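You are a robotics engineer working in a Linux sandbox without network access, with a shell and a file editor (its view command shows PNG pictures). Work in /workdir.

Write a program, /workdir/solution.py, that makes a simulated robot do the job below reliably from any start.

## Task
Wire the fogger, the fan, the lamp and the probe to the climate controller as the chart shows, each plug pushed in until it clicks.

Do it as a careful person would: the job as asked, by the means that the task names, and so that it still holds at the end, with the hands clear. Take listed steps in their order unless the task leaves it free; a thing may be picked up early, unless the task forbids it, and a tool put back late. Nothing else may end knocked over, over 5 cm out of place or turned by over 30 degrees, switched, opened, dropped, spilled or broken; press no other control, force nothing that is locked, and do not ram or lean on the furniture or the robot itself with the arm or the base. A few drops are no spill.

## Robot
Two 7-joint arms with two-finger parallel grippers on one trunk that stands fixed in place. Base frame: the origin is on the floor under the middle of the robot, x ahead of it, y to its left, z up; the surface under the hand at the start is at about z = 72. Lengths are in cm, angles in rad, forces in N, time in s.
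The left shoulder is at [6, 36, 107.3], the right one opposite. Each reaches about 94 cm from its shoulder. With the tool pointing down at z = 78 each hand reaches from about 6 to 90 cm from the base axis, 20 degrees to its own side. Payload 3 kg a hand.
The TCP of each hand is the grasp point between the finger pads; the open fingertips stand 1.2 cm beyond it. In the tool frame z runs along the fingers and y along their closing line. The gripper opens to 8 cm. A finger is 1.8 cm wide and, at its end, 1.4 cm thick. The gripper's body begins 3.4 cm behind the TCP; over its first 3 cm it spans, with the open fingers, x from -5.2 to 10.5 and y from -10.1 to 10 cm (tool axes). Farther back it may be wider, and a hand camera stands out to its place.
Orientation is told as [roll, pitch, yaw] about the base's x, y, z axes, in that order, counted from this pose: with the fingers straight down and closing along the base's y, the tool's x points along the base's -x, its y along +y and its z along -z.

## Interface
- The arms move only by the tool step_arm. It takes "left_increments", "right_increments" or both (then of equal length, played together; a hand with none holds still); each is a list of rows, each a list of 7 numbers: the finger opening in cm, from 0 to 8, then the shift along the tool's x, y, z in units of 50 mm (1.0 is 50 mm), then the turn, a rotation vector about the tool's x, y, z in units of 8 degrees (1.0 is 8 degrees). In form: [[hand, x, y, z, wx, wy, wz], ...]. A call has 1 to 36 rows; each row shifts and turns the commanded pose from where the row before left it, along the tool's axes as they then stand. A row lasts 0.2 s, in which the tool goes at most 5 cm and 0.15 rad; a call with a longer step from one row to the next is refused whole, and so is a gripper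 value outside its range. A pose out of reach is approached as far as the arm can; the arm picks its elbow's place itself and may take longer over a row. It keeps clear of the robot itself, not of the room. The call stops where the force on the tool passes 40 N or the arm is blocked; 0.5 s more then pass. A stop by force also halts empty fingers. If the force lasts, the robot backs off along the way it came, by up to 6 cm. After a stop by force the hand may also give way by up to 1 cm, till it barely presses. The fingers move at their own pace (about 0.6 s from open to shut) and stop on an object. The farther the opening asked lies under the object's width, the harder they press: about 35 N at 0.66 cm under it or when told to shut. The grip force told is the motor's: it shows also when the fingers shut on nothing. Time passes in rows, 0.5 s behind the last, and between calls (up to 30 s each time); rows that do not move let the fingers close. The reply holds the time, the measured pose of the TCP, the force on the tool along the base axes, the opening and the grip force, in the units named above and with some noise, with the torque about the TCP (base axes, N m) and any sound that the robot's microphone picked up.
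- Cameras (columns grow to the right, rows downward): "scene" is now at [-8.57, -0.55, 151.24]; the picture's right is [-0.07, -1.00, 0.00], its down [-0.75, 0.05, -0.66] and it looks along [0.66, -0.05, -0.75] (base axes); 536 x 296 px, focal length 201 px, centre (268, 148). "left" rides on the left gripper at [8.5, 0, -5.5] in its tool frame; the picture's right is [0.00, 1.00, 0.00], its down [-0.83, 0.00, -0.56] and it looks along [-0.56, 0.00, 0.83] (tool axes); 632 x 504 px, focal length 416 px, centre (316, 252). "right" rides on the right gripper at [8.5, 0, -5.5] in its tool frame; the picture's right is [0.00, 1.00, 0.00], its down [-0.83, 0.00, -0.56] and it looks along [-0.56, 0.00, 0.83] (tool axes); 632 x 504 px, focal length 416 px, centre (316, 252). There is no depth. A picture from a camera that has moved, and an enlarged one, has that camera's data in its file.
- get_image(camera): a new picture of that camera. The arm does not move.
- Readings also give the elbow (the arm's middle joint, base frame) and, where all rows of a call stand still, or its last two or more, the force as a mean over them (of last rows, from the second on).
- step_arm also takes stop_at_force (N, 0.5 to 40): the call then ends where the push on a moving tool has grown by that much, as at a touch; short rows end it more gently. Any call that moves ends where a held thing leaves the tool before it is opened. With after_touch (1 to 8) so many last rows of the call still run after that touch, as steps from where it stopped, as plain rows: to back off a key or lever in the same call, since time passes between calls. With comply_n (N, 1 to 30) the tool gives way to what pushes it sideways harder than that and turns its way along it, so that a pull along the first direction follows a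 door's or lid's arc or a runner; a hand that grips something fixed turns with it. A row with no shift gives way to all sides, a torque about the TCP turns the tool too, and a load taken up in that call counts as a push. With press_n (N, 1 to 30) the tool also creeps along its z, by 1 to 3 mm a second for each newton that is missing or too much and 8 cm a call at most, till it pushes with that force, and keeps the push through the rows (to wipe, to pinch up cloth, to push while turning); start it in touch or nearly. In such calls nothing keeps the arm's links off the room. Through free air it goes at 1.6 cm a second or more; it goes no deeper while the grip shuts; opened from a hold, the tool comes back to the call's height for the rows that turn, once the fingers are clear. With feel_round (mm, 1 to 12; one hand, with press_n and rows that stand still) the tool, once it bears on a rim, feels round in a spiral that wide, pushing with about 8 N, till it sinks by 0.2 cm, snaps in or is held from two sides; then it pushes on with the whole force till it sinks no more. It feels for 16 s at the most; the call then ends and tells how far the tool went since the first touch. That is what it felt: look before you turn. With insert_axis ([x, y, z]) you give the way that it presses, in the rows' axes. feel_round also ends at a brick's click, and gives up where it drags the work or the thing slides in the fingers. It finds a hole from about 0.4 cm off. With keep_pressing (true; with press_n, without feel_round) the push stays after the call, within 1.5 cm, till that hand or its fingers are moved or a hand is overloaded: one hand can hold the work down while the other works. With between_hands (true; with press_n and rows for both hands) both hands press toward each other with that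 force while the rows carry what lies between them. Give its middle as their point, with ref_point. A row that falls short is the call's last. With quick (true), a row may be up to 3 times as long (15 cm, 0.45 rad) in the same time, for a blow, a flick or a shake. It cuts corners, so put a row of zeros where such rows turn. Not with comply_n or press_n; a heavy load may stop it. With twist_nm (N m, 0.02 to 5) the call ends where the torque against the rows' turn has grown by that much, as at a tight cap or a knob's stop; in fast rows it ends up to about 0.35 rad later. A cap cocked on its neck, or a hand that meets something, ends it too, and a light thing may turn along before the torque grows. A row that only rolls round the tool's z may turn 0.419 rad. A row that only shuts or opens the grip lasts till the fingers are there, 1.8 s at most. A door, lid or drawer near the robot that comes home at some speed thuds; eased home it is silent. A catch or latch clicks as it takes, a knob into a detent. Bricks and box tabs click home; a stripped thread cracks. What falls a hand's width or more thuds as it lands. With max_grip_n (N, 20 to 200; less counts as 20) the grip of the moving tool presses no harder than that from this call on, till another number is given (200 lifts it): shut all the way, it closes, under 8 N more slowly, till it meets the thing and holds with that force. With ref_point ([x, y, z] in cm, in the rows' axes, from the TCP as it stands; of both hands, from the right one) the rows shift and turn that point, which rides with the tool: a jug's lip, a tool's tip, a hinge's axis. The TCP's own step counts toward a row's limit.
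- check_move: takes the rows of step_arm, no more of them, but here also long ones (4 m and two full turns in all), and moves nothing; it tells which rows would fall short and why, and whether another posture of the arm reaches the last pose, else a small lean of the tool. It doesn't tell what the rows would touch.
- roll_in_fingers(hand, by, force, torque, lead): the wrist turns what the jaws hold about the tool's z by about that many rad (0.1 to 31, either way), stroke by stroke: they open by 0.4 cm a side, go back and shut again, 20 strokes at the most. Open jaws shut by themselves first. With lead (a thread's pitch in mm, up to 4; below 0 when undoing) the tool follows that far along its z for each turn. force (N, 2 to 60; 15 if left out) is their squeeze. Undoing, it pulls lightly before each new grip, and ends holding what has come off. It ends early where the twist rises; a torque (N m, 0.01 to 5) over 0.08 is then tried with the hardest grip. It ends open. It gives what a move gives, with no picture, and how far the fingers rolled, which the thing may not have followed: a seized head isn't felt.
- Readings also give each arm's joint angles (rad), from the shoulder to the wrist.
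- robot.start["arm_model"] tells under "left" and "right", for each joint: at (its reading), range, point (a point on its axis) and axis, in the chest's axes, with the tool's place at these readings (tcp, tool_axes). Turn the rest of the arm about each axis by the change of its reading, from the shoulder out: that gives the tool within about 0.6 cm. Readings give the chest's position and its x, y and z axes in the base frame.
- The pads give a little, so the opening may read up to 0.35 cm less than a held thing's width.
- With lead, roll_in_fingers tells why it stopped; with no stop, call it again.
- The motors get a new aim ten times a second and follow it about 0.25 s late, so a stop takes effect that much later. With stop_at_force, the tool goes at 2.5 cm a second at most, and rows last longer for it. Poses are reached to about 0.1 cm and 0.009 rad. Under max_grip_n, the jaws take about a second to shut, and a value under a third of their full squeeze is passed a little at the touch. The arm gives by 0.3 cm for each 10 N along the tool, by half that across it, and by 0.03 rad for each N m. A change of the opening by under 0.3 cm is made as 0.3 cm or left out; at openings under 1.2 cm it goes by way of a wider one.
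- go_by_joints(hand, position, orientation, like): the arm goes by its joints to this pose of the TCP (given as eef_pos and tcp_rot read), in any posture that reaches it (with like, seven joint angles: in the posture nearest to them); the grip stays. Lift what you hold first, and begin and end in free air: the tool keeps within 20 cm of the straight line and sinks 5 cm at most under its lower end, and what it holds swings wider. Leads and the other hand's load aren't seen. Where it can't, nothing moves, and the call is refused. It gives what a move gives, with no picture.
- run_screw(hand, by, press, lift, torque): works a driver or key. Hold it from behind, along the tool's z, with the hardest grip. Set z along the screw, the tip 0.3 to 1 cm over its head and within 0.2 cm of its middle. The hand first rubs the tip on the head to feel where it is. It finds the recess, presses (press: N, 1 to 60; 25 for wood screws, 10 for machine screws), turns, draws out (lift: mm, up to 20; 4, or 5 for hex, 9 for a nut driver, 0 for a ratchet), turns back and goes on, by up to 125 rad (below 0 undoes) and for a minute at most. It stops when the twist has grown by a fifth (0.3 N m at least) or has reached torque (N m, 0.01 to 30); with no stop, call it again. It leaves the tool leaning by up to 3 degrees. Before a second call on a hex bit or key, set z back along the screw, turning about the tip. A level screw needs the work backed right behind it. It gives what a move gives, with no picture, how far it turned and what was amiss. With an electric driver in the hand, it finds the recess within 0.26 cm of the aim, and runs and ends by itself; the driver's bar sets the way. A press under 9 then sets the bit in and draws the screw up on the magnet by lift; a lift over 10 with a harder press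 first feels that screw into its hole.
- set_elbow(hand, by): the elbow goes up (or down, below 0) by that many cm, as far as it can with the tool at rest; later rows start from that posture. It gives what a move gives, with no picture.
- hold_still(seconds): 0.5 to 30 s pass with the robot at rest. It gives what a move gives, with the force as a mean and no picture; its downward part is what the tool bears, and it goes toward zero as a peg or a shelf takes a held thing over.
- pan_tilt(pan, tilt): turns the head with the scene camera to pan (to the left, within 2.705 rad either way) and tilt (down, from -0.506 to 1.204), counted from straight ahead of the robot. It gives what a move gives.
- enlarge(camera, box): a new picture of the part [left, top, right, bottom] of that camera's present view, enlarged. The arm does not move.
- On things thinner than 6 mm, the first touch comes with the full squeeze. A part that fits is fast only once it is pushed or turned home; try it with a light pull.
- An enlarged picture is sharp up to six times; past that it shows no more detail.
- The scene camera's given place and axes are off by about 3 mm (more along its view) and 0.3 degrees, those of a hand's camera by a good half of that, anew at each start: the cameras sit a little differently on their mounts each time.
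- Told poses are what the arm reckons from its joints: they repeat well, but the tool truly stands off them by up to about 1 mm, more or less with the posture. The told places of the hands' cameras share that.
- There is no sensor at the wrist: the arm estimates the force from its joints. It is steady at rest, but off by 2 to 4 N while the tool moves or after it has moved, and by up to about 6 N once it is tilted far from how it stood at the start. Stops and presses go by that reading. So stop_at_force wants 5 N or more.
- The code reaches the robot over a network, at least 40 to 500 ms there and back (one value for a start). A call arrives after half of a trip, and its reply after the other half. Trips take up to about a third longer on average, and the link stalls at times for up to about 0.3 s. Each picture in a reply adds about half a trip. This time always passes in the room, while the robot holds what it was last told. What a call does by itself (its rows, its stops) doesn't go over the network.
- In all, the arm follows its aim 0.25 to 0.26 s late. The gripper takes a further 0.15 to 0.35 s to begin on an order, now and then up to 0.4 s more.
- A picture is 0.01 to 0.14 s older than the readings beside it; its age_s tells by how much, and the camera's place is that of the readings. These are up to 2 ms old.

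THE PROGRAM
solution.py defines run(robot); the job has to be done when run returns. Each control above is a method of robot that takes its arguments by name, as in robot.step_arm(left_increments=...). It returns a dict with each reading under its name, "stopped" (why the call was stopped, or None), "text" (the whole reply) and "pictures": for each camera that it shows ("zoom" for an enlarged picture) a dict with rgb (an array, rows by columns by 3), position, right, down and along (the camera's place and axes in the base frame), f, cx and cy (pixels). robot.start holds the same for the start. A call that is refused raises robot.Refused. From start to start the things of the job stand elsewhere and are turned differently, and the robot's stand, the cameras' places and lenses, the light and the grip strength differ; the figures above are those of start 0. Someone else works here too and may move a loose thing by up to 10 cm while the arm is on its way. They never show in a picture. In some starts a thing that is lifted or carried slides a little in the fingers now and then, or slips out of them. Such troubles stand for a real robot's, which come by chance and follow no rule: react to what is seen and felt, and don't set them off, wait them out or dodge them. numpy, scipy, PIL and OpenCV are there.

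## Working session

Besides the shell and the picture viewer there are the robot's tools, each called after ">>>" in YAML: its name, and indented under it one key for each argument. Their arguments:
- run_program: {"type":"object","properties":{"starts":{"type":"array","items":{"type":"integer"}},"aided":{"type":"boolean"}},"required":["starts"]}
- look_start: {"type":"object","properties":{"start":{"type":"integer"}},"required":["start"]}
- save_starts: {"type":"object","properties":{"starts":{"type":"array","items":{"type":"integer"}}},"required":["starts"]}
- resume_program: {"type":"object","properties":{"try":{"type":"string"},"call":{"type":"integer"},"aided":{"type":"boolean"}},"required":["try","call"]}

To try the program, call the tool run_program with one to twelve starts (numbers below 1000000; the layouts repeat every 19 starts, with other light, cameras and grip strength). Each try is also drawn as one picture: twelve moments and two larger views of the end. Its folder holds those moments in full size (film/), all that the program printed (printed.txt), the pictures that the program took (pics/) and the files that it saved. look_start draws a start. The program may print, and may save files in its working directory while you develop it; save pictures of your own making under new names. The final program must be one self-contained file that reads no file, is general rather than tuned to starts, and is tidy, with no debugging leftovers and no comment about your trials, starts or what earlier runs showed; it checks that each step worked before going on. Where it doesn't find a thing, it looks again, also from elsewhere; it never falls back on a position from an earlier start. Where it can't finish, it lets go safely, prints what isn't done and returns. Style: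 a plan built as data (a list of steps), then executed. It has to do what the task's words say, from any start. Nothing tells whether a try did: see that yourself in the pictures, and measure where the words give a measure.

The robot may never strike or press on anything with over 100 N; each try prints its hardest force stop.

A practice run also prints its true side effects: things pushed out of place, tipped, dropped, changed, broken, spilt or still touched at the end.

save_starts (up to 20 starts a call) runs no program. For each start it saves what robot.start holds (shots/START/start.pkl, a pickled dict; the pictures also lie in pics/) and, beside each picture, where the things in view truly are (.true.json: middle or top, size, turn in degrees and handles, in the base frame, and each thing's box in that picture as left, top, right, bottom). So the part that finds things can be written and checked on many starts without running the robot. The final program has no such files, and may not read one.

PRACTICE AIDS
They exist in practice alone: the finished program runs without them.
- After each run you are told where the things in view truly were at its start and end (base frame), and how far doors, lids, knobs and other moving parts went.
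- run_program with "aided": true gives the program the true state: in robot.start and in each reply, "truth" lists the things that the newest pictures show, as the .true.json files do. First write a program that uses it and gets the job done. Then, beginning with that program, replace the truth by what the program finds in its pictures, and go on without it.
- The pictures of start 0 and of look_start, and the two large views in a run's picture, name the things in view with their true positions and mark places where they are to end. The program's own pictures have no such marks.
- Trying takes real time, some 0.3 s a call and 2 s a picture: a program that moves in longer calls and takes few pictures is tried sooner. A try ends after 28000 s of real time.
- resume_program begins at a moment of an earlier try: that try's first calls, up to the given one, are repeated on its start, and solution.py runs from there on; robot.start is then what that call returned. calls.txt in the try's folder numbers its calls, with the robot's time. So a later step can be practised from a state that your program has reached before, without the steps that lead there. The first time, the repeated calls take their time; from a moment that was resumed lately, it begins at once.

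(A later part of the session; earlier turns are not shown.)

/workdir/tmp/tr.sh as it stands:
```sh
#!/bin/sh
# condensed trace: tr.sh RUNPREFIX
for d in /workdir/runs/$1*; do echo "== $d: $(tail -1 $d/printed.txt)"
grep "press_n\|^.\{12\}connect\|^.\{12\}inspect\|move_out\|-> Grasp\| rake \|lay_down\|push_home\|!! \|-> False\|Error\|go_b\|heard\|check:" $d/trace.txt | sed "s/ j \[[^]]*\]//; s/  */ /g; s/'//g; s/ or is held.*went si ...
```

>>> run_program:
  starts: [17,0]
  aided: true

```text
start 17: the program ran to its end; ended at 517 s after 342 calls; force stops 0; side effects: none; picture: runs/012_start17/film.png
truly, at the start (base frame, cm): blue lead middle [49.3, 5.7, 72.2]; blue plug middle [51.0, 34.1, 72.7], turned -4.0 degrees; blue plug middle [47.4, -22.7, 72.7], turned 176.0 degrees; yellow lead middle [60.9, -11.3, 72.2]; yellow plug middle [61.8, 20.6, 72.7], turned -2.0 degrees; yellow plug middle [60.0, -43.3, 72.7], turned 178.0 degrees; red lead middle [58.0, -0.9, 72.2]; red plug middle [59.3, 34.5, 72.7], turned -2.0 degrees; red plug middle [56.6, -36.4, 72.7], turned 178.0 degrees; green lead middle [65.8, 13.7, 72.3]; green plug middle [64.3, 35.1, 72.7], turned 3.0 degrees; wiring chart middle [96.6, -8.2, 90.3], turned -93.0 degrees
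truly, at the end (base frame, cm): blue lead middle [57.4, -0.6, 73.6]; blue plug middle [67.0, 20.5, 76.0], turned -90.0 degrees; blue plug middle [67.0, -21.9, 76.0], turned -91.0 degrees; yellow lead middle [57.6, -9.9, 73.3]; yellow plug middle [67.0, 15.5, 76.0], turned -90.0 degrees; yellow plug middle [67.0, -33.9, 76.1], turned -90.0 degrees; red lead middle [57.0, -16.8, 73.2]; red plug middle [67.0, 10.5, 76.0], turned -90.0 degrees; red plug middle [67.0, -45.9, 76.0], turned -92.0 degrees; green lead middle [60.5, 11.6, 73.1]; green plug middle [67.2, 25.5, 76.0], turned -89.0 degrees; wiring chart middle [96.6, -8.2, 90.3], turned -93.0 degrees
sim 515 s, real 771 s, 342 calls

start 0: the program ran to its end; ended at 444 s after 358 calls; force stops 0; side effects: none; picture: runs/012_start0/film.png
truly, at the start (base frame, cm): blue lead middle [53.8, 3.8, 72.2]; blue plug middle [50.8, 32.1, 72.7], turned 6.0 degrees; blue plug middle [56.6, -24.6, 72.7], turned -174.0 degrees; yellow lead middle [62.0, -4.5, 72.3]; yellow plug middle [66.5, 27.0, 72.7], turned -7.0 degrees; yellow plug middle [58.1, -36.2, 72.7], turned 172.0 degrees; red lead middle [65.6, 2.4, 72.2]; red plug middle [60.0, 37.3, 72.7], turned 5.0 degrees; red plug middle [70.7, -32.6, 72.7], turned -171.0 degrees; green lead middle [69.4, 13.7, 72.4]; green plug middle [72.5, 30.1, 72.7], turned -4.0 degrees
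truly, at the end (base frame, cm): blue lead middle [62.7, 4.7, 73.3]; blue plug middle [72.0, 25.5, 76.0], turned -89.0 degrees; blue plug middle [72.0, -17.0, 76.0], turned -90.0 degrees; yellow lead middle [62.0, -4.2, 73.4]; yellow plug middle [71.9, 20.5, 76.0], turned -89.0 degrees; yellow plug middle [72.0, -29.0, 76.0], turned -90.0 degrees; red lead middle [64.4, -9.9, 74.2]; red plug middle [71.9, 15.6, 76.0], turned -91.0 degrees; red plug middle [72.0, -40.9, 76.0], turned -92.0 degrees; green lead middle [66.0, 14.7, 73.9]; green plug middle [72.2, 30.5, 76.0], turned -90.0 degrees
Trying again: the fingers missed the red plug for the fan socket
sim 443 s, real 782 s, 358 calls
```

```bash
cd /workdir; tmp/tr.sh 012
```

```text
== /workdir/runs/012_start0: sim 443 s, real 782 s, 358 calls
 12 16.3 move_out yellow/left Plug(yellow [-7.25 3.96 0.7] [83 0 -0] q0.93)
 13 16.3 -> Grasp([-7.42 3.83 1.6 38 0 45] open 4.8 straight False cost 7.0)
 22 26.4 lay_down yellow/left Plug(yellow [-7.25 3.96 0.7] [83 0 -0] q0.93)
 33 39.2 move_out green/left Plug(green [-1.38 6.85 0.7] [85.86 0 -0] q0.95)
 33 39.2 rake green/left Plug(green [-1.38 6.85 0.7] [85.86 0 -0] q0.95)
 45 59.8 move_out green/left Plug(green [-4.34 5.56 0.7] [74.77 0 -0] q1.00)
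 46 59.8 -> Grasp([-4.54 5.49 1.6 19.77 0 45] open 5.6 straight False cost 7.7)
 55 71.2 lay_down green/left Plug(green [-4.34 5.56 0.7] [74.77 0 -0] q1.00)
 69 95.5 move_out red/right Plug(red [-2.85 -55.51 0.7] [-79.32 0 -0] q1.00)
 70 95.5 -> Grasp([-3.13 -55.07 1.6 -14.32 0 45] open 6.4 straight False cost 8.7)
 78 106.1 !! the fingers missed the red plug for the fan socket
 89 118.7 connect blue/left
 93 123.4 -> Grasp([-22.81 8 1.6 96.35 0 45] open 2.5 straight True cost 0.0)
 111 146.3 . step l 10 {25, fr: 3} [-2.68 2.46 4.89 -0.94 15.44 44.27] F [-3.6, 1.7, -1.6] w 1.33 el 113: [0.66, -0.04, 0.08] heard: snap
 118 155.5 connect blue/right
 122 159.1 -> Grasp([-17.59 -42.7 1.6 -84.05 0 45] open 2.5 straight True cost 0.0)
 141 184.0 . step r 10 {25, fr: 3} [-2.66 -39.9 4.9 1.13 -0.37 44.29] F [-1.4, 1.4, -2.2] w 1.33 el 52: [0.75, 0.01, 0.11] heard: snap
 148 192.7 connect red/left
 152 196.0 -> Grasp([-14.28 11.56 1.6 78.87 0 45] open 2.5 straight True cost 0.0)
 170 222.2 . step l 10 {25, fr: 3} [-2.43 -7.25 5.24 -1.53 1.68 41.1] F [-2.8, 1.3, -3.5] w 1.3 el 108: [0.95, -0.04, 0.4] heard: snap
 176 230.4 connect red/right
 180 234.0 -> Grasp([-8.77 -57.62 1.6 -50.04 0 45] open 5.6 straight False cost 7.7)
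 189 244.5 lay_down red/right Plug(red [-8.63 -57.78 0.7] [-105.04 0 -0] q1.00)
 201 260.1 -> Grasp([-19.42 -57.5 1.6 -116.54 0 45] open 2.5 straight True cost 0.0)
 222 287.4 . step r 10 {25, fr: 3} [-2.59 -63.61 4.93 -0.26 -15.37 44.68] F [-0.9, 1.7, -0.6] w 1.33 el 44: [0.65, 0.0, 0.09] heard: snap
 231 297.6 connect yellow/left
 235 302.0 -> Grasp([-17.09 2.34 1.6 89.64 0 45] open 2.5 straight True cost 0.0)
 253 323.0 . step l 10 {25, fr: 3} [-2.62 -2.31 5.06 -0.71 0.28 44.81] F [-2.3, 1.0, -5.1] w 1.33 el 109: [0.66, -0.01, 0.04] heard: snap
 260 333.1 . go_b l 0 {hand: left} [-17.04 -2.01 35.96 90.06 -0.1 33.98] F [-3.1, 2.3, 1.2] w 2.64 el 113 
 260 333.1 connect yellow/right
 264 337.0 -> Grasp([-15.4 -57.13 1.6 -88.97 0 45] open 2.5 straight True cost 0.0)
 284 360.6 . step r 10 {25, fr: 3} [-2.57 -51.62 4.91 0.18 -15.15 44.19] F [-1.1, 2.0, -1.2] w 1.33 el 53: [0.64, -0.01, 0.04] heard: snap
 292 371.6 . go_b r 0 {hand: right} [-17.03 -43.01 35.99 -89.97 0 34.21] F [-1.3, 1.9, -0.4] w 2.64 el 50 
 292 371.6 connect green/left
 296 374.6 -> Grasp([-15.59 -14.38 1.94 200.11 0 20] open 3.2 straight False cost 7.1)
 306 387.1 lay_down green/left Plug(green [-15.59 -14.38 0.7] [-144.89 0 -0] q0.94)
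 318 402.3 -> Grasp([-16.31 -2.75 1.6 149.58 0 45] open 2.5 straight True cost 0.0)
 336 426.2 . step l 10 {25, fr: 3} [-2.58 7.48 4.84 0.03 15.14 44.92] F [-3.4, 2.5, -3.2] w 1.33 el 113: [1.29, 0.0, 0.11] heard: snap
 343 435.3 inspect
 346 436.6 -> False
== /workdir/runs/012_start17: sim 515 s, real 771 s, 342 calls
 12 19.2 move_out yellow/left Plug(yellow [-6.62 2.46 0.7] [88.31 0 -0] q1.00)
 13 19.2 -> Grasp([-6.79 2.35 1.6 33.31 0 45] open 5.6 straight False cost 7.7)
 22 31.6 lay_down yellow/left Plug(yellow [-6.62 2.46 0.7] [88.31 0 -0] q1.00)
 36 51.6 move_out yellow/right Plug(yellow [-8.58 -59.41 0.7] [-91.2 0 -0] q0.99)
 37 51.6 -> Grasp([-8.58 -59.41 1.56 -46.2 0 20] open 4.8 straight False cost 7.6)
 46 64.2 lay_down yellow/right Plug(yellow [-8.58 -59.41 0.7] [-91.2 0 -0] q0.99)
 57 79.8 connect blue/left
 61 85.1 -> Grasp([-17.46 15.09 1.6 85.35 0 45] open 2.5 straight True cost 0.0)
 78 110.0 . step l 10 {25, fr: 3} [-2.58 2.3 4.91 -0.47 0.17 43.66] F [-3.0, -0.9, 2.1] w 1.33 el 116: [0.65, 0.03, 0.11] heard: snap
 84 119.4 connect blue/right
 88 123.6 -> Grasp([-21.51 -42.45 1.6 -92.51 0 45] open 2.5 straight True cost 0.0)
 106 158.7 . step r 10 {25, fr: 3} [-3.14 -39.96 5.04 -2.04 -0.04 43.43] F [-0.4, 0.6, -2.0] w 1.33 el 56: [0.33, 0.14, 0.26]
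 107 160.7 . step r 6 {30} [-2.72 -40.06 4.92 -0.67 -0.16 45.09] F [-29.9, -6.2, 5.9] w 1.33 el 56 heard: snap
 115 172.8 connect red/left
 119 177.1 -> Grasp([-9.05 16.22 1.32 87.09 0 0] open 2.5 straight False cost 5.0)
 128 189.1 lay_down red/left Plug(red [-9.05 16.22 0.7] [87.09 0 -0] q0.98)
 140 204.7 -> Grasp([-15.98 15.24 1.6 88.16 0 45] open 2.5 straight True cost 0.0)
 157 230.1 . step l 10 {25, fr: 3} [-2.57 -7.72 4.91 -0.27 0.12 44.81] F [-1.0, -2.1, 2.0] w 1.33 el 110: [0.7, 0.01, 0.05] heard: snap
 163 239.7 connect red/right
 167 243.9 -> Grasp([-16.11 -53.25 1.98 -99.07 0 45] open 2.5 straight True cost 1.5)
 186 273.9 . step r 10 {25, fr: 3} [-2.63 -64.09 5.48 0.54 0.38 42.4] F [-1.1, -0.5, -1.7] w 1.32 el 26: [0.84, 0.0, 0.16] heard: snap
 196 288.7 . go_b r 0 {hand: right} [-16.97 -43 35.96 -89.83 0.1 33.92] F [0.0, 0.8, -0.2] w 2.62 el 53 
 196 288.7 connect yellow/left
 200 292.2 -> Grasp([-17.77 -10.94 1.6 106.04 0 45] open 2.5 straight True cost 0.0)
 219 326.4 . step l 10 {25, fr: 3} [-2.6 -2.72 4.96 -0.38 0.65 44.98] F [0.4, 0.0, 1.2] w 1.33 el 110: [0.69, 0.03, 0.04] heard: snap
 225 336.2 connect yellow/right
 229 339.5 -> Grasp([-11.57 -60.3 1.94 -110.2 0 20] open 2.5 straight False cost 6.1)
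 238 351.2 lay_down yellow/right Plug(yellow [-11.57 -60.3 0.7] [-110.2 0 -0] q0.99)
 250 367.4 -> Grasp([-15.59 -56.25 1.6 -121.34 0 45] open 2.5 straight True cost 0.0)
 269 401.6 . step r 10 {25, fr: 3} [-3.26 -51.96 4.9 1.22 -14.62 46.62] F [0.0, 0.4, 0.3] w 1.4 el 51: [0.35, 0.01, 0.44]
 270 403.3 . step r 4 {30} [-3.22 -51.9 4.97 0.73 -14.43 45.53] F [-29.5, -2.3, 7.7] w 1.4 el 51 
 271 405.7 . step r 8 {30} [-2.29 -51.93 4.72 0.57 -14.48 51.08] F [-31.2, -1.1, 6.9] w 1.4 el 51 heard: snap
 279 418.6 connect green/left
 283 422.3 -> Grasp([-4.08 16.76 1.32 91.55 0 0] open 2.5 straight False cost 5.0)
 292 434.5 lay_down green/left Plug(green [-4.08 16.76 0.7] [91.55 0 -0] q1.00)
 302 455.2 . go_b l 0 {hand: left} [-17 -2 35.97 89.91 0 34.09] F [0.5, 2.3, 0.2] w 2.62 el 117 
 305 456.7 -> Grasp([-15.66 8.2 1.6 149.9 0 45] open 2.5 straight True cost 0.0)
 323 496.4 . step l 10 {25, fr: 3} [-2.64 6.91 5.01 1.59 16.55 45.33] F [-2.3, -1.4, -0.3] w 1.33 el 115: [0.71, -0.15, 0.22] heard: snap
 330 507.3 inspect
```

```bash
cd /workdir; awk '($1>=33 && $1<=45) || ($1>=69 && $1<=80) || $1>=343' runs/012_start0/trace.txt | sed 's/  */ /g' | cut -c1-220; python3 tmp/pics.py 012_start0 12 33 45 67 69 73 88 121 151 179 234 295
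```

```text
 33 39.2 . get_image {'camera': 'left'}
 33 39.2 -> View
 33 39.2 Plug(blue [-22.99 9.02 0.7] [97.35 0 0] q1.00) TRUE-est [0.21 0.21 0] yaw 96.0 tilt 90
 33 39.2 Plug(red [-13.78 14.24 0.7] [93.83 -0 0] q0.99) TRUE-est [0.2 0.19 0] yaw 95.0 tilt 90
 33 39.2 Plug(green [-1.38 6.85 0.7] [85.86 -0 -0] q0.95) TRUE-est [0.31 0.38 0] yaw 86.0 tilt 90
 33 39.2 Plug(yellow [-17.06 3.12 0.7] [85.58 -0 -0] q1.00) TRUE-est [0.19 0.21 0] yaw 85.0 tilt 90
 33 39.2 move_out green/left Plug(green [-1.38 6.85 0.7] [85.86 -0 -0] q0.95)
 33 39.2 best_grasp green/left Plug(green [-1.38 6.85 0.7] [85.86 -0 -0] q0.95)
 33 39.2 rake green/left Plug(green [-1.38 6.85 0.7] [85.86 -0 -0] q0.95)
 36 44.3 . step l 16 [-9.55 -9.2 4.51 -0.28 0.08 44.92] F [-2.8, 2.8, -2.5] w 0.0 j [0.2 0.7 0.1 2 -2.3 0.4 -0.6] el 110 
 37 46.0 . step l 5 {'stop_at_force': 6} [-7.57 -9.2 4.51 -0.2 0.04 44.81] F [-1.7, 2.6, -2.6] w 0.0 j [0.2 0.7 0.1 1.9 -2.3 0.4 -0.6] el 110 
 38 47.8 . step l 6 {'stop_at_force': 5} [-7.51 -9.11 1.52 0.34 0 45.38] F [-1.2, 0.5, -1.3] w 0.0 j [0.2 0.8 0.1 1.9 -2.4 0.4 -0.6] el 110 
 39 51.7 . step l 16 {'stop_at_force': 14} [-15.35 -9.35 1.71 0.5 -0.12 45.72] F [4.1, -2.4, -1.4] w 0.0 j [0.2 0.7 0.2 2.1 -2.4 0.6 -0.4] el 110 
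 40 52.8 . step l 2 {'stop_at_force': 14} [-16.21 -9.14 1.78 0.27 -0.12 45.72] F [11.1, -4.1, 3.3] w 0.0 j [0.2 0.7 0.2 2.2 -2.4 0.6 -0.4] el 110 
 41 54.4 . step l 5 [-16.61 -8.89 8.65 0.11 0 44.81] F [-1.6, 1.7, -4.1] w 0.0 j [0.2 0.5 0.2 2.2 -2.3 0.5 -0.5] el 111 
 43 58.4 . step l 16 [-17.03 -1.89 35.99 90.12 0 33.8] F [-1.8, 1.9, 1.9] w 0.0 j [0.3 0.1 0.2 2 -0.5 1.4 -0.9] el 113 
 43 58.4 survey left
 44 59.8 . step l 1 [-16.95 -2.11 36 90.06 0 34.21] F [-2.2, 1.0, 1.6] w 8.0 j [0.3 0.1 0.2 1.9 -0.5 1.4 -0.9] el 113 
 45 59.8 . get_image {'camera': 'left'}
 45 59.8 -> View
 45 59.8 Plug(blue [-22.96 9.03 0.7] [97.46 0 0] q0.97) TRUE-est [0.19 0.19 0] yaw 96.0 tilt 90
 45 59.8 Plug(red [-14.12 12.5 0.7] [80.08 -0 0] q0.91) TRUE-est [0.24 0.23 0] yaw 80.0 tilt 90
 45 59.8 Plug(green [-4.34 5.56 0.7] [74.77 -0 -0] q1.00) TRUE-est [0.26 0.38 0] yaw 73.0 tilt 90
 45 59.8 Plug(yellow [-17.1 3.21 0.7] [83.67 -0 -0] q0.96) TRUE-est [0.12 0.12 0] yaw 84.0 tilt 90
 45 59.8 move_out green/left Plug(green [-4.34 5.56 0.7] [74.77 -0 -0] q1.00)
 45 59.8 best_grasp green/left Plug(green [-4.34 5.56 0.7] [74.77 -0 -0] q1.00)
 69 95.5 . get_image {'camera': 'right'}
 69 95.5 -> View
 69 95.5 Plug(blue [-17.04 -47.4 0.7] [-84.52 0 -0] q1.00) TRUE-est [0.08 -0.07 -0] yaw -84.0 tilt 90
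 69 95.5 Plug(red [-2.85 -55.51 0.7] [-79.32 0 -0] q1.00) TRUE-est [-0.01 0.05 0] yaw -81.0 tilt 90
 69 95.5 Plug(yellow [-15.59 -58.19 0.7] [-105.97 0 0] q0.97) TRUE-est [0.13 0.02 0] yaw -107.0 tilt 90
 69 95.5 move_out red/right Plug(red [-2.85 -55.51 0.7] [-79.32 0 -0] q1.00)
 69 95.5 best_grasp red/right Plug(red [-2.85 -55.51 0.7] [-79.32 0 -0] q1.00)
 70 95.5 -> Grasp([-3.13 -55.07 1.6 -14.32 0 45] open 6.4 straight False cost 8.7)
 70 95.5 pick red/right Plug(red [-2.85 -55.51 0.7] [-79.32 0 -0] q1.00) Grasp([-3.13 -55.07 1.6 -14.32 0 45] open 6.4 straight False cost 8.7)
 72 98.7 . step r 8 [-9.14 -49.87 20.38 -46.6 0 40.34] F [-0.7, 3.4, -0.3] w 6.39 j [0.2 0.3 0 2.2 -1.2 0.7 -1.1] el 49 
 73 100.2 . step r 4 [-5.05 -53.33 12.55 -24.99 0.13 43.2] F [1.0, 2.6, -1.0] w 6.39 j [0.2 0.5 -0.1 2 -1.8 0.3 -0.9] el 48 
 74 101.3 . step r 2 [-3.19 -55.15 8.52 -14.51 0 45.09] F [-1.7, 2.3, -1.7] w 6.39 j [0.1 0.6 -0 1.9 -2.3 0.2 -0.6] el 46 
 75 101.3 . get_image {'camera': 'right'}
 76 103.0 . step r 4 [-3.33 -55.06 3.45 -14.51 0 45.09] F [0.0, 1.4, 0.0] w 6.39 j [0 0.8 0 1.9 -2.4 0.3 -0.5] el 46 
 77 104.5 . step r 4 {'stop_at_force': 6} [-3.35 -55.16 1.57 -14.51 0 45.09] F [-0.1, 2.2, -0.9] w 6.39 j [0 0.8 0 1.8 -2.4 0.3 -0.5] el 46 
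 78 106.1 . step r 2 [-3.36 -55.15 1.58 -14.51 0 45.09] F [0.1, 2.5, -0.7] w 3.88 j [0 0.8 0 1.8 -2.4 0.3 -0.5] el 46 
 78 106.1 !! the fingers missed the red plug for the fan socket
 78 106.1 !! the fingers missed the red plug for the fan socket
 78 106.1 recover right
 78 106.1 back_off right
 79 107.6 . step r 4 [-7.14 -55.17 1.6 -14.51 0 45.09] F [1.3, 1.4, -3.2] w 3.88 j [-0 0.7 0.1 2 -2.5 0.4 -0.4] el 46 
 80 108.6 . step r 2 [-8.99 -55.23 1.57 -14.51 0 45.09] F [-0.4, 2.5, -2.5] w 3.88 j [-0 0.7 0.1 2 -2.5 0.4 -0.4] el 45 
 80 108.6 lower right
 343 435.3 . step l 2 [-16.99 -1.92 36.01 89.88 0.24 33.92] F [0.2, 1.6, 0.1] w 2.64 j [0.5 0.1 -0 2 -0.5 1.4 -0.9] el 112 
 343 435.3 inspect
 344 436.6 . step l 3 [-9.06 -1.97 28.01 90.17 -0.09 34.26] F [-0.7, 2.5, 0.6] w 7.97 j [0.5 0.4 -0 1.8 -0.5 1.3 -0.9] el 109 
 345 436.6 . get_image {'camera': 'left'}
 345 436.6 is_home blue/left View
 346 436.6 . enlarge {'camera': 'left', 'box': [353, 196, 462, 283]}
 346 436.6 plug_at_socket View blue/left
 346 436.6 -> False
 346 436.6 is_home red/left View
 347 436.6 . enlarge {'camera': 'left', 'box': [353, 321, 462, 407]}
 347 436.6 plug_at_socket View red/left
 347 436.6 -> Plug(red [-1.76 -7.42 3.68] [-0.95 -1.03 0.04] q0.93)
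 347 436.6 -> True
 347 436.6 is_home yellow/left View
 348 436.6 . enlarge {'camera': 'left', 'box': [353, 259, 462, 346]}
 348 436.6 plug_at_socket View yellow/left
 348 436.6 -> Plug(yellow [-1.51 -2.5 3.76] [1.13 -0.16 -0.01] q0.74)
 348 436.6 -> True
 348 436.6 is_home green/left View
 349 436.6 . enlarge {'camera': 'left', 'box': [354, 134, 462, 221]}
 349 436.6 plug_at_socket View green/left
 349 436.6 -> Plug(green [-1.53 7.56 3.64] [0.43 4.77 -0.01] q0.88)
 349 436.6 -> True
 350 439.0 . step l 3 [-12.96 -9.97 30 89.9 0.1 33.92] F [-1.2, 3.6, 0.7] w 7.97 j [0.5 0.4 0 1.7 -0.5 1.4 -0.8] el 107 
 351 439.0 . get_image {'camera': 'left'}
 351 439.0 is_home blue/left View
 352 439.0 . enlarge {'camera': 'left', 'box': [397, 102, 502, 186]}
 352 439.0 plug_at_socket View blue/left
 352 439.0 -> Plug(blue [-1.78 2.53 3.73] [0.42 11.32 0.04] q0.82)
 352 439.0 -> True
 353 441.5 . step l 7 [-16.93 14.02 36.02 89.87 0.05 33.69] F [-1.5, 0.6, -1.3] w 7.97 j [0.3 -0.1 -0.1 2.2 -0.6 1.2 -1.1] el 116 
 354 443.1 . step r 5 [-9.02 -42.96 27.99 -90.15 -0.09 34.09] F [-1.4, 1.6, -0.1] w 7.97 j [0.4 0.4 0.1 1.7 -0.6 1.3 -0.9] el 53 
 355 443.1 . get_image {'camera': 'right'}
 355 443.1 is_home blue/right View
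 356 443.1 . enlarge {'camera': 'right', 'box': [166, 295, 276, 382]}
 356 443.1 plug_at_socket View blue/right
 356 443.1 -> Plug(blue [-1.58 -39.73 3.97] [-0.13 0.57 0] q0.89)
 356 443.1 -> True
 356 443.1 is_home red/right View
 357 443.1 . enlarge {'camera': 'right', 'box': [166, 0, 276, 88]}
 357 443.1 plug_at_socket View red/right
 357 443.1 -> Plug(red [-1.61 -63.94 3.99] [-1.74 -15.37 0.29] q0.92)
 357 443.1 -> True
 357 443.1 is_home yellow/right View
 358 443.1 . enlarge {'camera': 'right', 'box': [166, 145, 276, 233]}
 358 443.1 plug_at_socket View yellow/right
 358 443.1 -> Plug(yellow [-1.55 -51.88 3.96] [0.11 -1.29 0.01] q0.84)
 358 443.1 -> True
```

View /workdir/tmp/a.png

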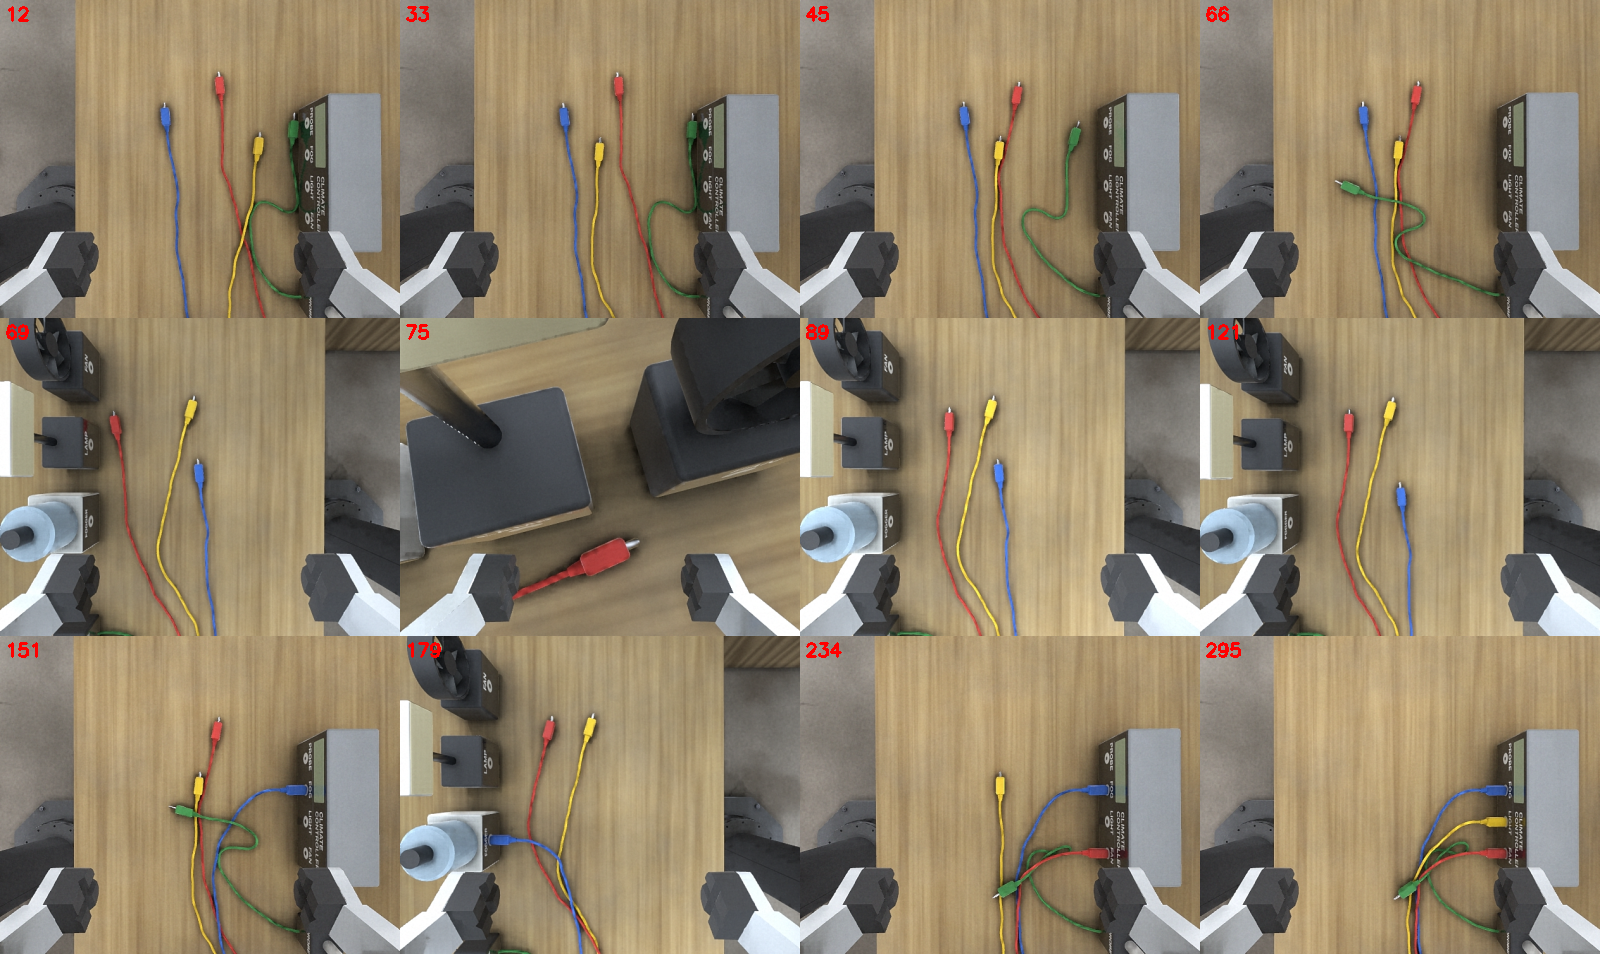

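```bash
cd /workdir; python3 tmp/pics.py 012_start0 346 352 347 348 299 305; cp tmp/a.png tmp/b.png; python3 tmp/pics.py 012_start17 249 252 258 265 199 228;  python3 -c "
import cv2,numpy as np
cv2.imwrite('tmp/a.png',np.vstack([cv2.imread('tmp/b.png'),cv2.imread('tmp/a.png')]))"; awk '($1>=250 && $1<=272)' runs/012_start17/trace.txt | sed 's/  */ /g' | grep "held\|->" | cut -c1-220
```

```text
 250 367.4 -> Grasp([-15.59 -56.25 1.6 -121.34 0 45] open 2.5 straight True cost 0.0)
 257 379.0 measure_held right
 259 379.0 held Plug(yellow [-16.02 -57.15 5.2] [-121.12 -0 -0.04] q0.86) rel Plug(yellow [0.93 0.14 -0.94] [-1.78 0.12 -0.13] q0.86) TRUE-est [0.01 0.12 0.4] yaw -119.0 tilt 77
 260 379.0 -> -15
 266 387.7 -> ([-0.16 -52.38 3.68], 1.00)
 266 387.7 measure_held right View
 267 387.7 held Plug(yellow [-6.24 -52.35 6.01] [1.11 -14.81 0.73] q0.90) rel Plug(yellow [1.02 -0.18 -0.94] [-0.63 0.12 -0.16] q0.90) TRUE-est [-0.07 0.21 0.29] yaw 1.0 tilt 78
 269 401.6 . step r 10 {'press_n': 25, 'feel_round': 3} [-3.26 -51.96 4.9 1.22 -14.62 46.62] F [0.0, 0.4, 0.3] w 1.4 j [0.1 0.6 -0 2.1 -2.7 0.4 -0.6] el 51 or is held from two sides; the commanded pose is now the measure
 272 407.0 -> True
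```

View /workdir/tmp/a.png

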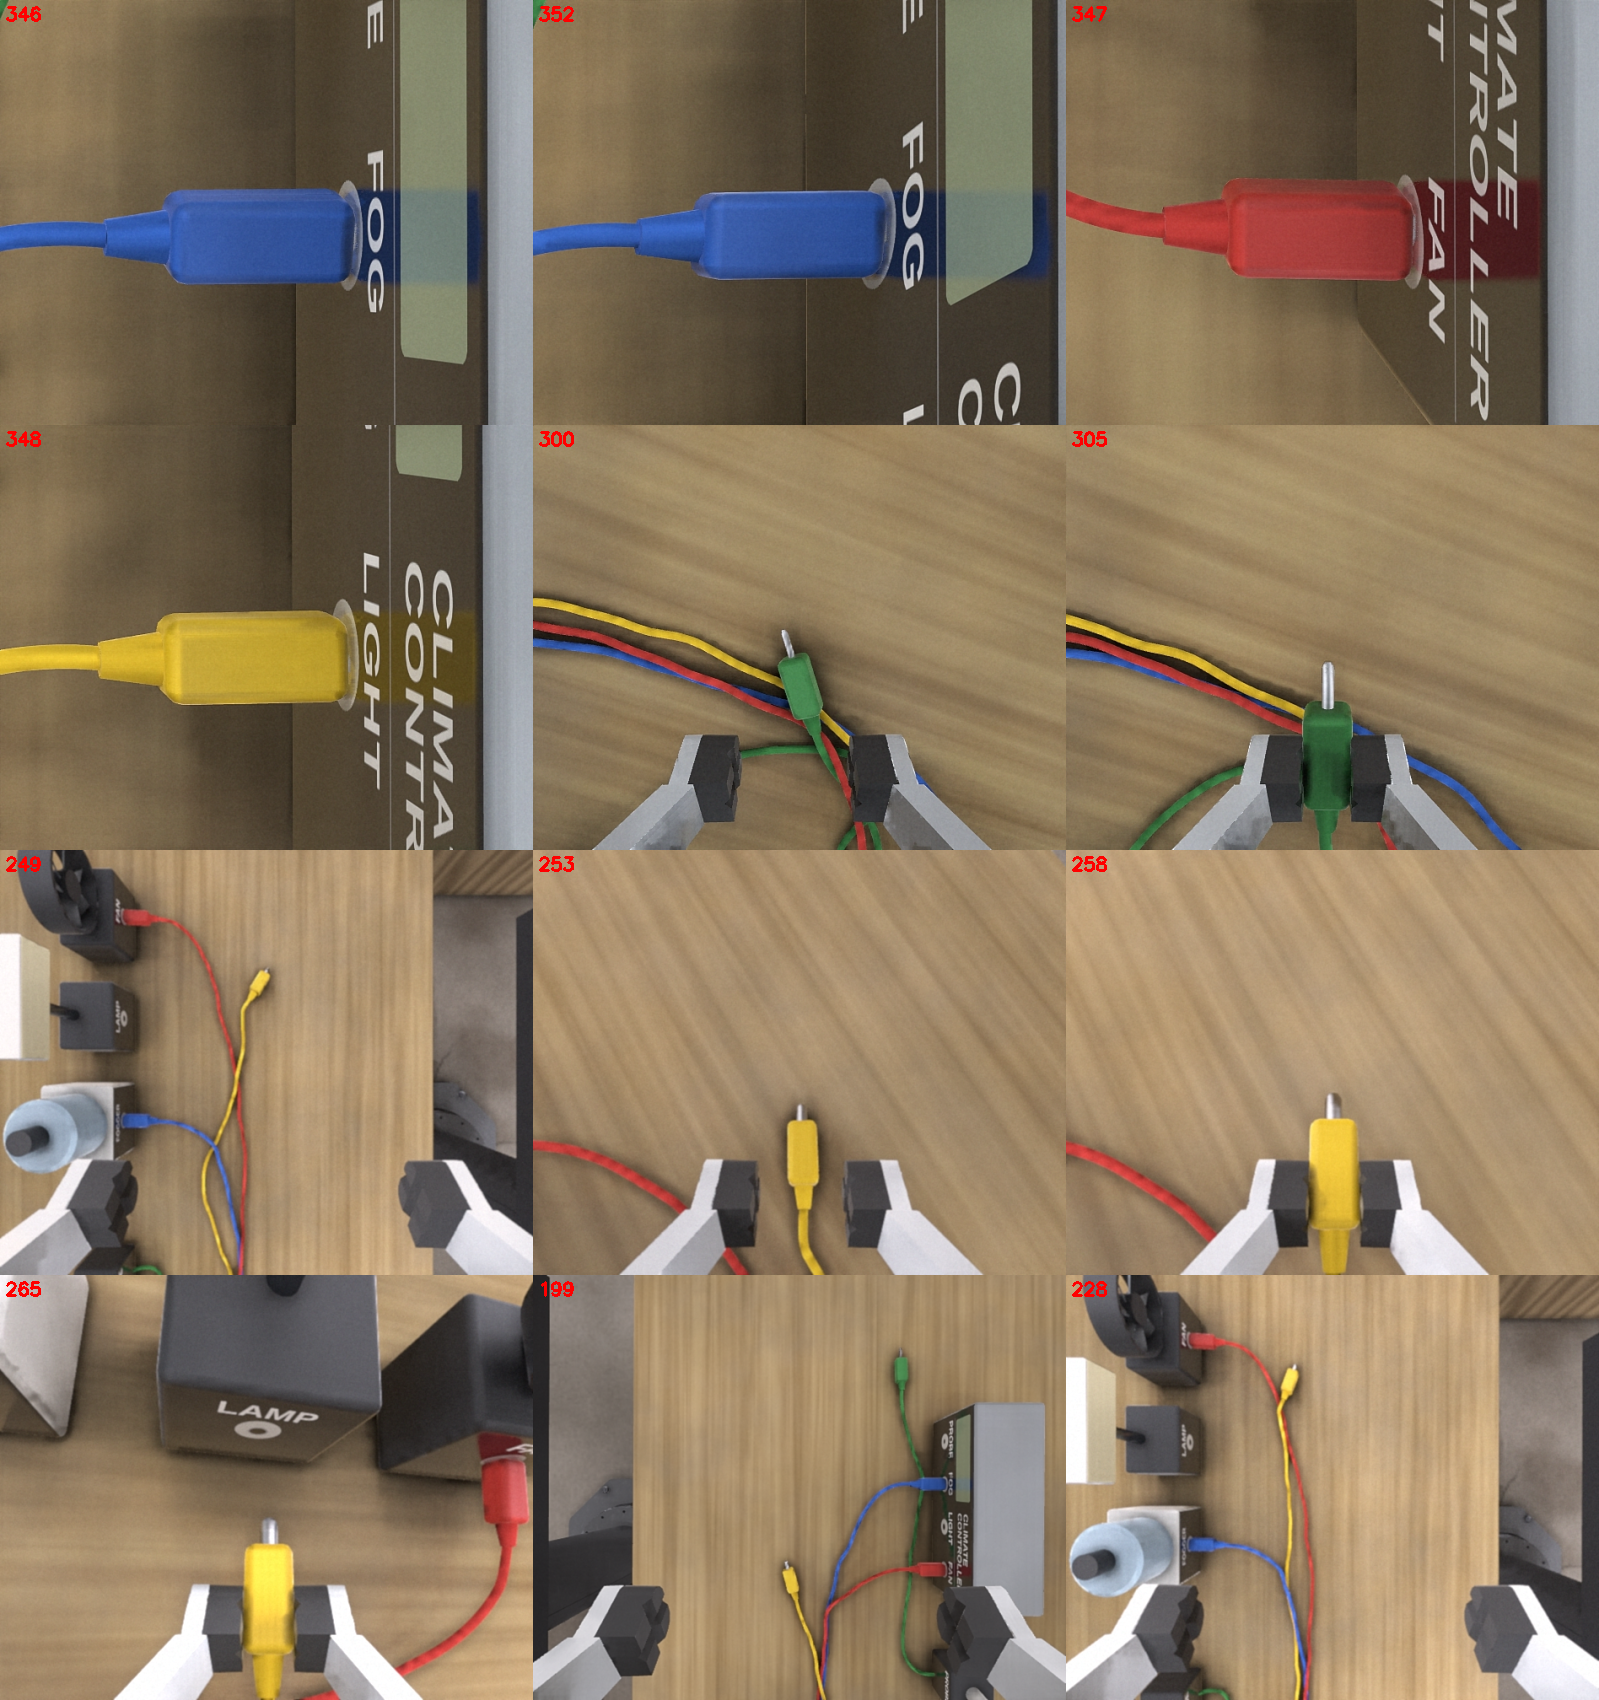

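```bash
cd /workdir; ls; wc -l dev/main.py; cat dev/build.sh; cat dev/wrap.py; nproc
```

```text
__pycache__
dev
pics
runs
shots
solution.py
start0
tmp
1109 dev/main.py
#!/bin/sh
cd /workdir && cat dev/main.py dev/wrap.py > solution.py && python3 -m py_compile solution.py && echo built


# ---- development tracing
LIMIT = 900
import time as _time, traceback as _tb
_out = open("trace.txt", "w", buffering=1)
_S = {"n": 0, "depth": 0, "truth": [], "t": 0.0, "t0": _time.time(), "job": None, "fmax": 0}
def _f(x):
    if isinstance(x, Plug):
        return f"Plug({x.colour} {_f(x.middle)} {_f(angles(x.axes))} q{x.quality:.2f})"
    if isinstance(x, End): return f"{x.colour}/{x.hand}"
    if isinstance(x, Grasp): return f"Grasp({_f(x.pose)} open {x.opening} straight {x.straight} cost {x.cost:.1f})"
    if isinstance(x, np.ndarray): return "[" + " ".join(f"{v:.2f}".rstrip("0").rstrip(".") for v in x.ravel()[:9]) + "]"
    if isinstance(x, float): return f"{x:.2f}"
    if isinstance(x, (list, tuple)): return "(" + ", ".join(_f(v) for v in x[:8]) + ")"
    if isinstance(x, (View, Table)): return type(x).__name__
    if callable(x): return getattr(x, "__name__", "fn")
    return str(x)
def _log(*a): print(f"{_S['n']:4d} {_S['t']:6.1f} " + "  " * _S["depth"] + " ".join(str(v) for v in a), file=_out)
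def _true(colour, near):
    rig = _S["job"].rig
    best = None
    for t in _S["truth"]:
        if t["name"] == colour + " plug":
            m = (np.array(t["centre"]) - rig.origin) @ rig.axes
            if best is None or np.linalg.norm(m - near) < np.linalg.norm(best[0] - near): best = (m, t)
    return "" if best is None else f"TRUE-est {_f(best[0] - near)} yaw {wrap(best[1]['yaw'] + 90)} tilt {best[1]['tilt']}"
_call = Rig.call
def _traced_call(self, name, **kw):
    _S["n"] += 1
    if _S["t"] > LIMIT: raise RuntimeError("time limit")
    r = _call(self, name, **kw)
    if "truth" in r and r.get("pictures"): _S["truth"] = r["truth"]
    _S["t"] = r.get("t", _S["t"])
    if "left_eef_pos" in r:
        h = kw.get("hand") or ("left" if "left_increments" in kw else "right")
        heard = [l for l in r["text"].splitlines() if l.startswith("heard")]
        went = [l[l.index("went since"):] for l in r["text"].splitlines() if "went since" in l]
        opts = {k: v for k, v in kw.items() if not k.endswith("increments") and k not in ("insert_axis", "ref_point", "position", "orientation", "like")}
        _log("  .", name[:4], h[0], len(kw.get(h + "_increments", [])), opts or "", _f(self.pose(h)), "F", r[h + "_force"], "w", r[h + "_gripper_width"],
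             "j", _f(np.round(r[h + "_joint angles"], 1)), f"el {self.elbow_room(h):.0f}", (r["stopped"] or "")[-70:], *went[:1], *heard)
    elif name == "check_move" and "every row is in reach" not in r["text"]:
        _log("  . check:", r["text"][:160].replace("\n", " | "))
    elif name in ("get_image", "enlarge"):
        _log("  .", name, kw)
    return r
Rig.call = _traced_call
def _trace(owner, name, after=None):
    fn = getattr(owner, name) if owner else globals()[name]
    def g(*a, **k):
        _log(name, *[_f(v) for v in (a[1:] if owner else a)])
        _S["depth"] += 1
        try:
            r = fn(*a, **k)
            if r is not None: _log("->", _f(r))
            if after: after(r, *a)
            return r
        except Setback as e:
            _log("!!", e); raise
        finally:
            _S["depth"] -= 1
    g.__name__ = name
    setattr(owner, name, g) if owner else globals().__setitem__(name, g)
def _held(r, job, hand, *a):
    pose = job.rig.pose(hand); p = job.held[hand].carried(pose[:3], tool_axes(pose))
    _log("held", _f(p), "rel", _f(job.held[hand].carried(np.zeros(3), turn(0, 0, 45) @ FLIP)), _true(p.colour, p.middle))
def _surv(r, job, *a):
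    for p in job.table.plugs: _log(_f(p), _true(p.colour, p.middle))
def _bench(r, job): _log("bench", _f(job.rig.origin), _f(angles(job.rig.axes)))
_after = {"measure_held": _held, "survey": _surv, "find_bench": _bench}
for _n, _v in list(vars(Job).items()):
    if callable(_v) and not _n.startswith("_") and _n not in ("plan", "lookout", "on_table", "tether", "plugging_pose", "attempt", "travel", "fit_to_plug_in", "in_the_way", "locate", "rolls", "overlook", "unwind", "withdraw"):
        _trace(Job, _n, _after.get(_n))
_trace(None, "fit_ring"); _trace(None, "plug_at_socket")
_init = Job.__init__
def _init2(self, robot): _S["job"] = self; _init(self, robot)
Job.__init__ = _init2
_run = run
def run(robot):
    try:
        _run(robot)
    except Exception:
        _tb.print_exc(); _log(_tb.format_exc())
    print(f"sim {_S['t']:.0f} s, real {_time.time() - _S['t0']:.0f} s, {_S['n']} calls")
2
```

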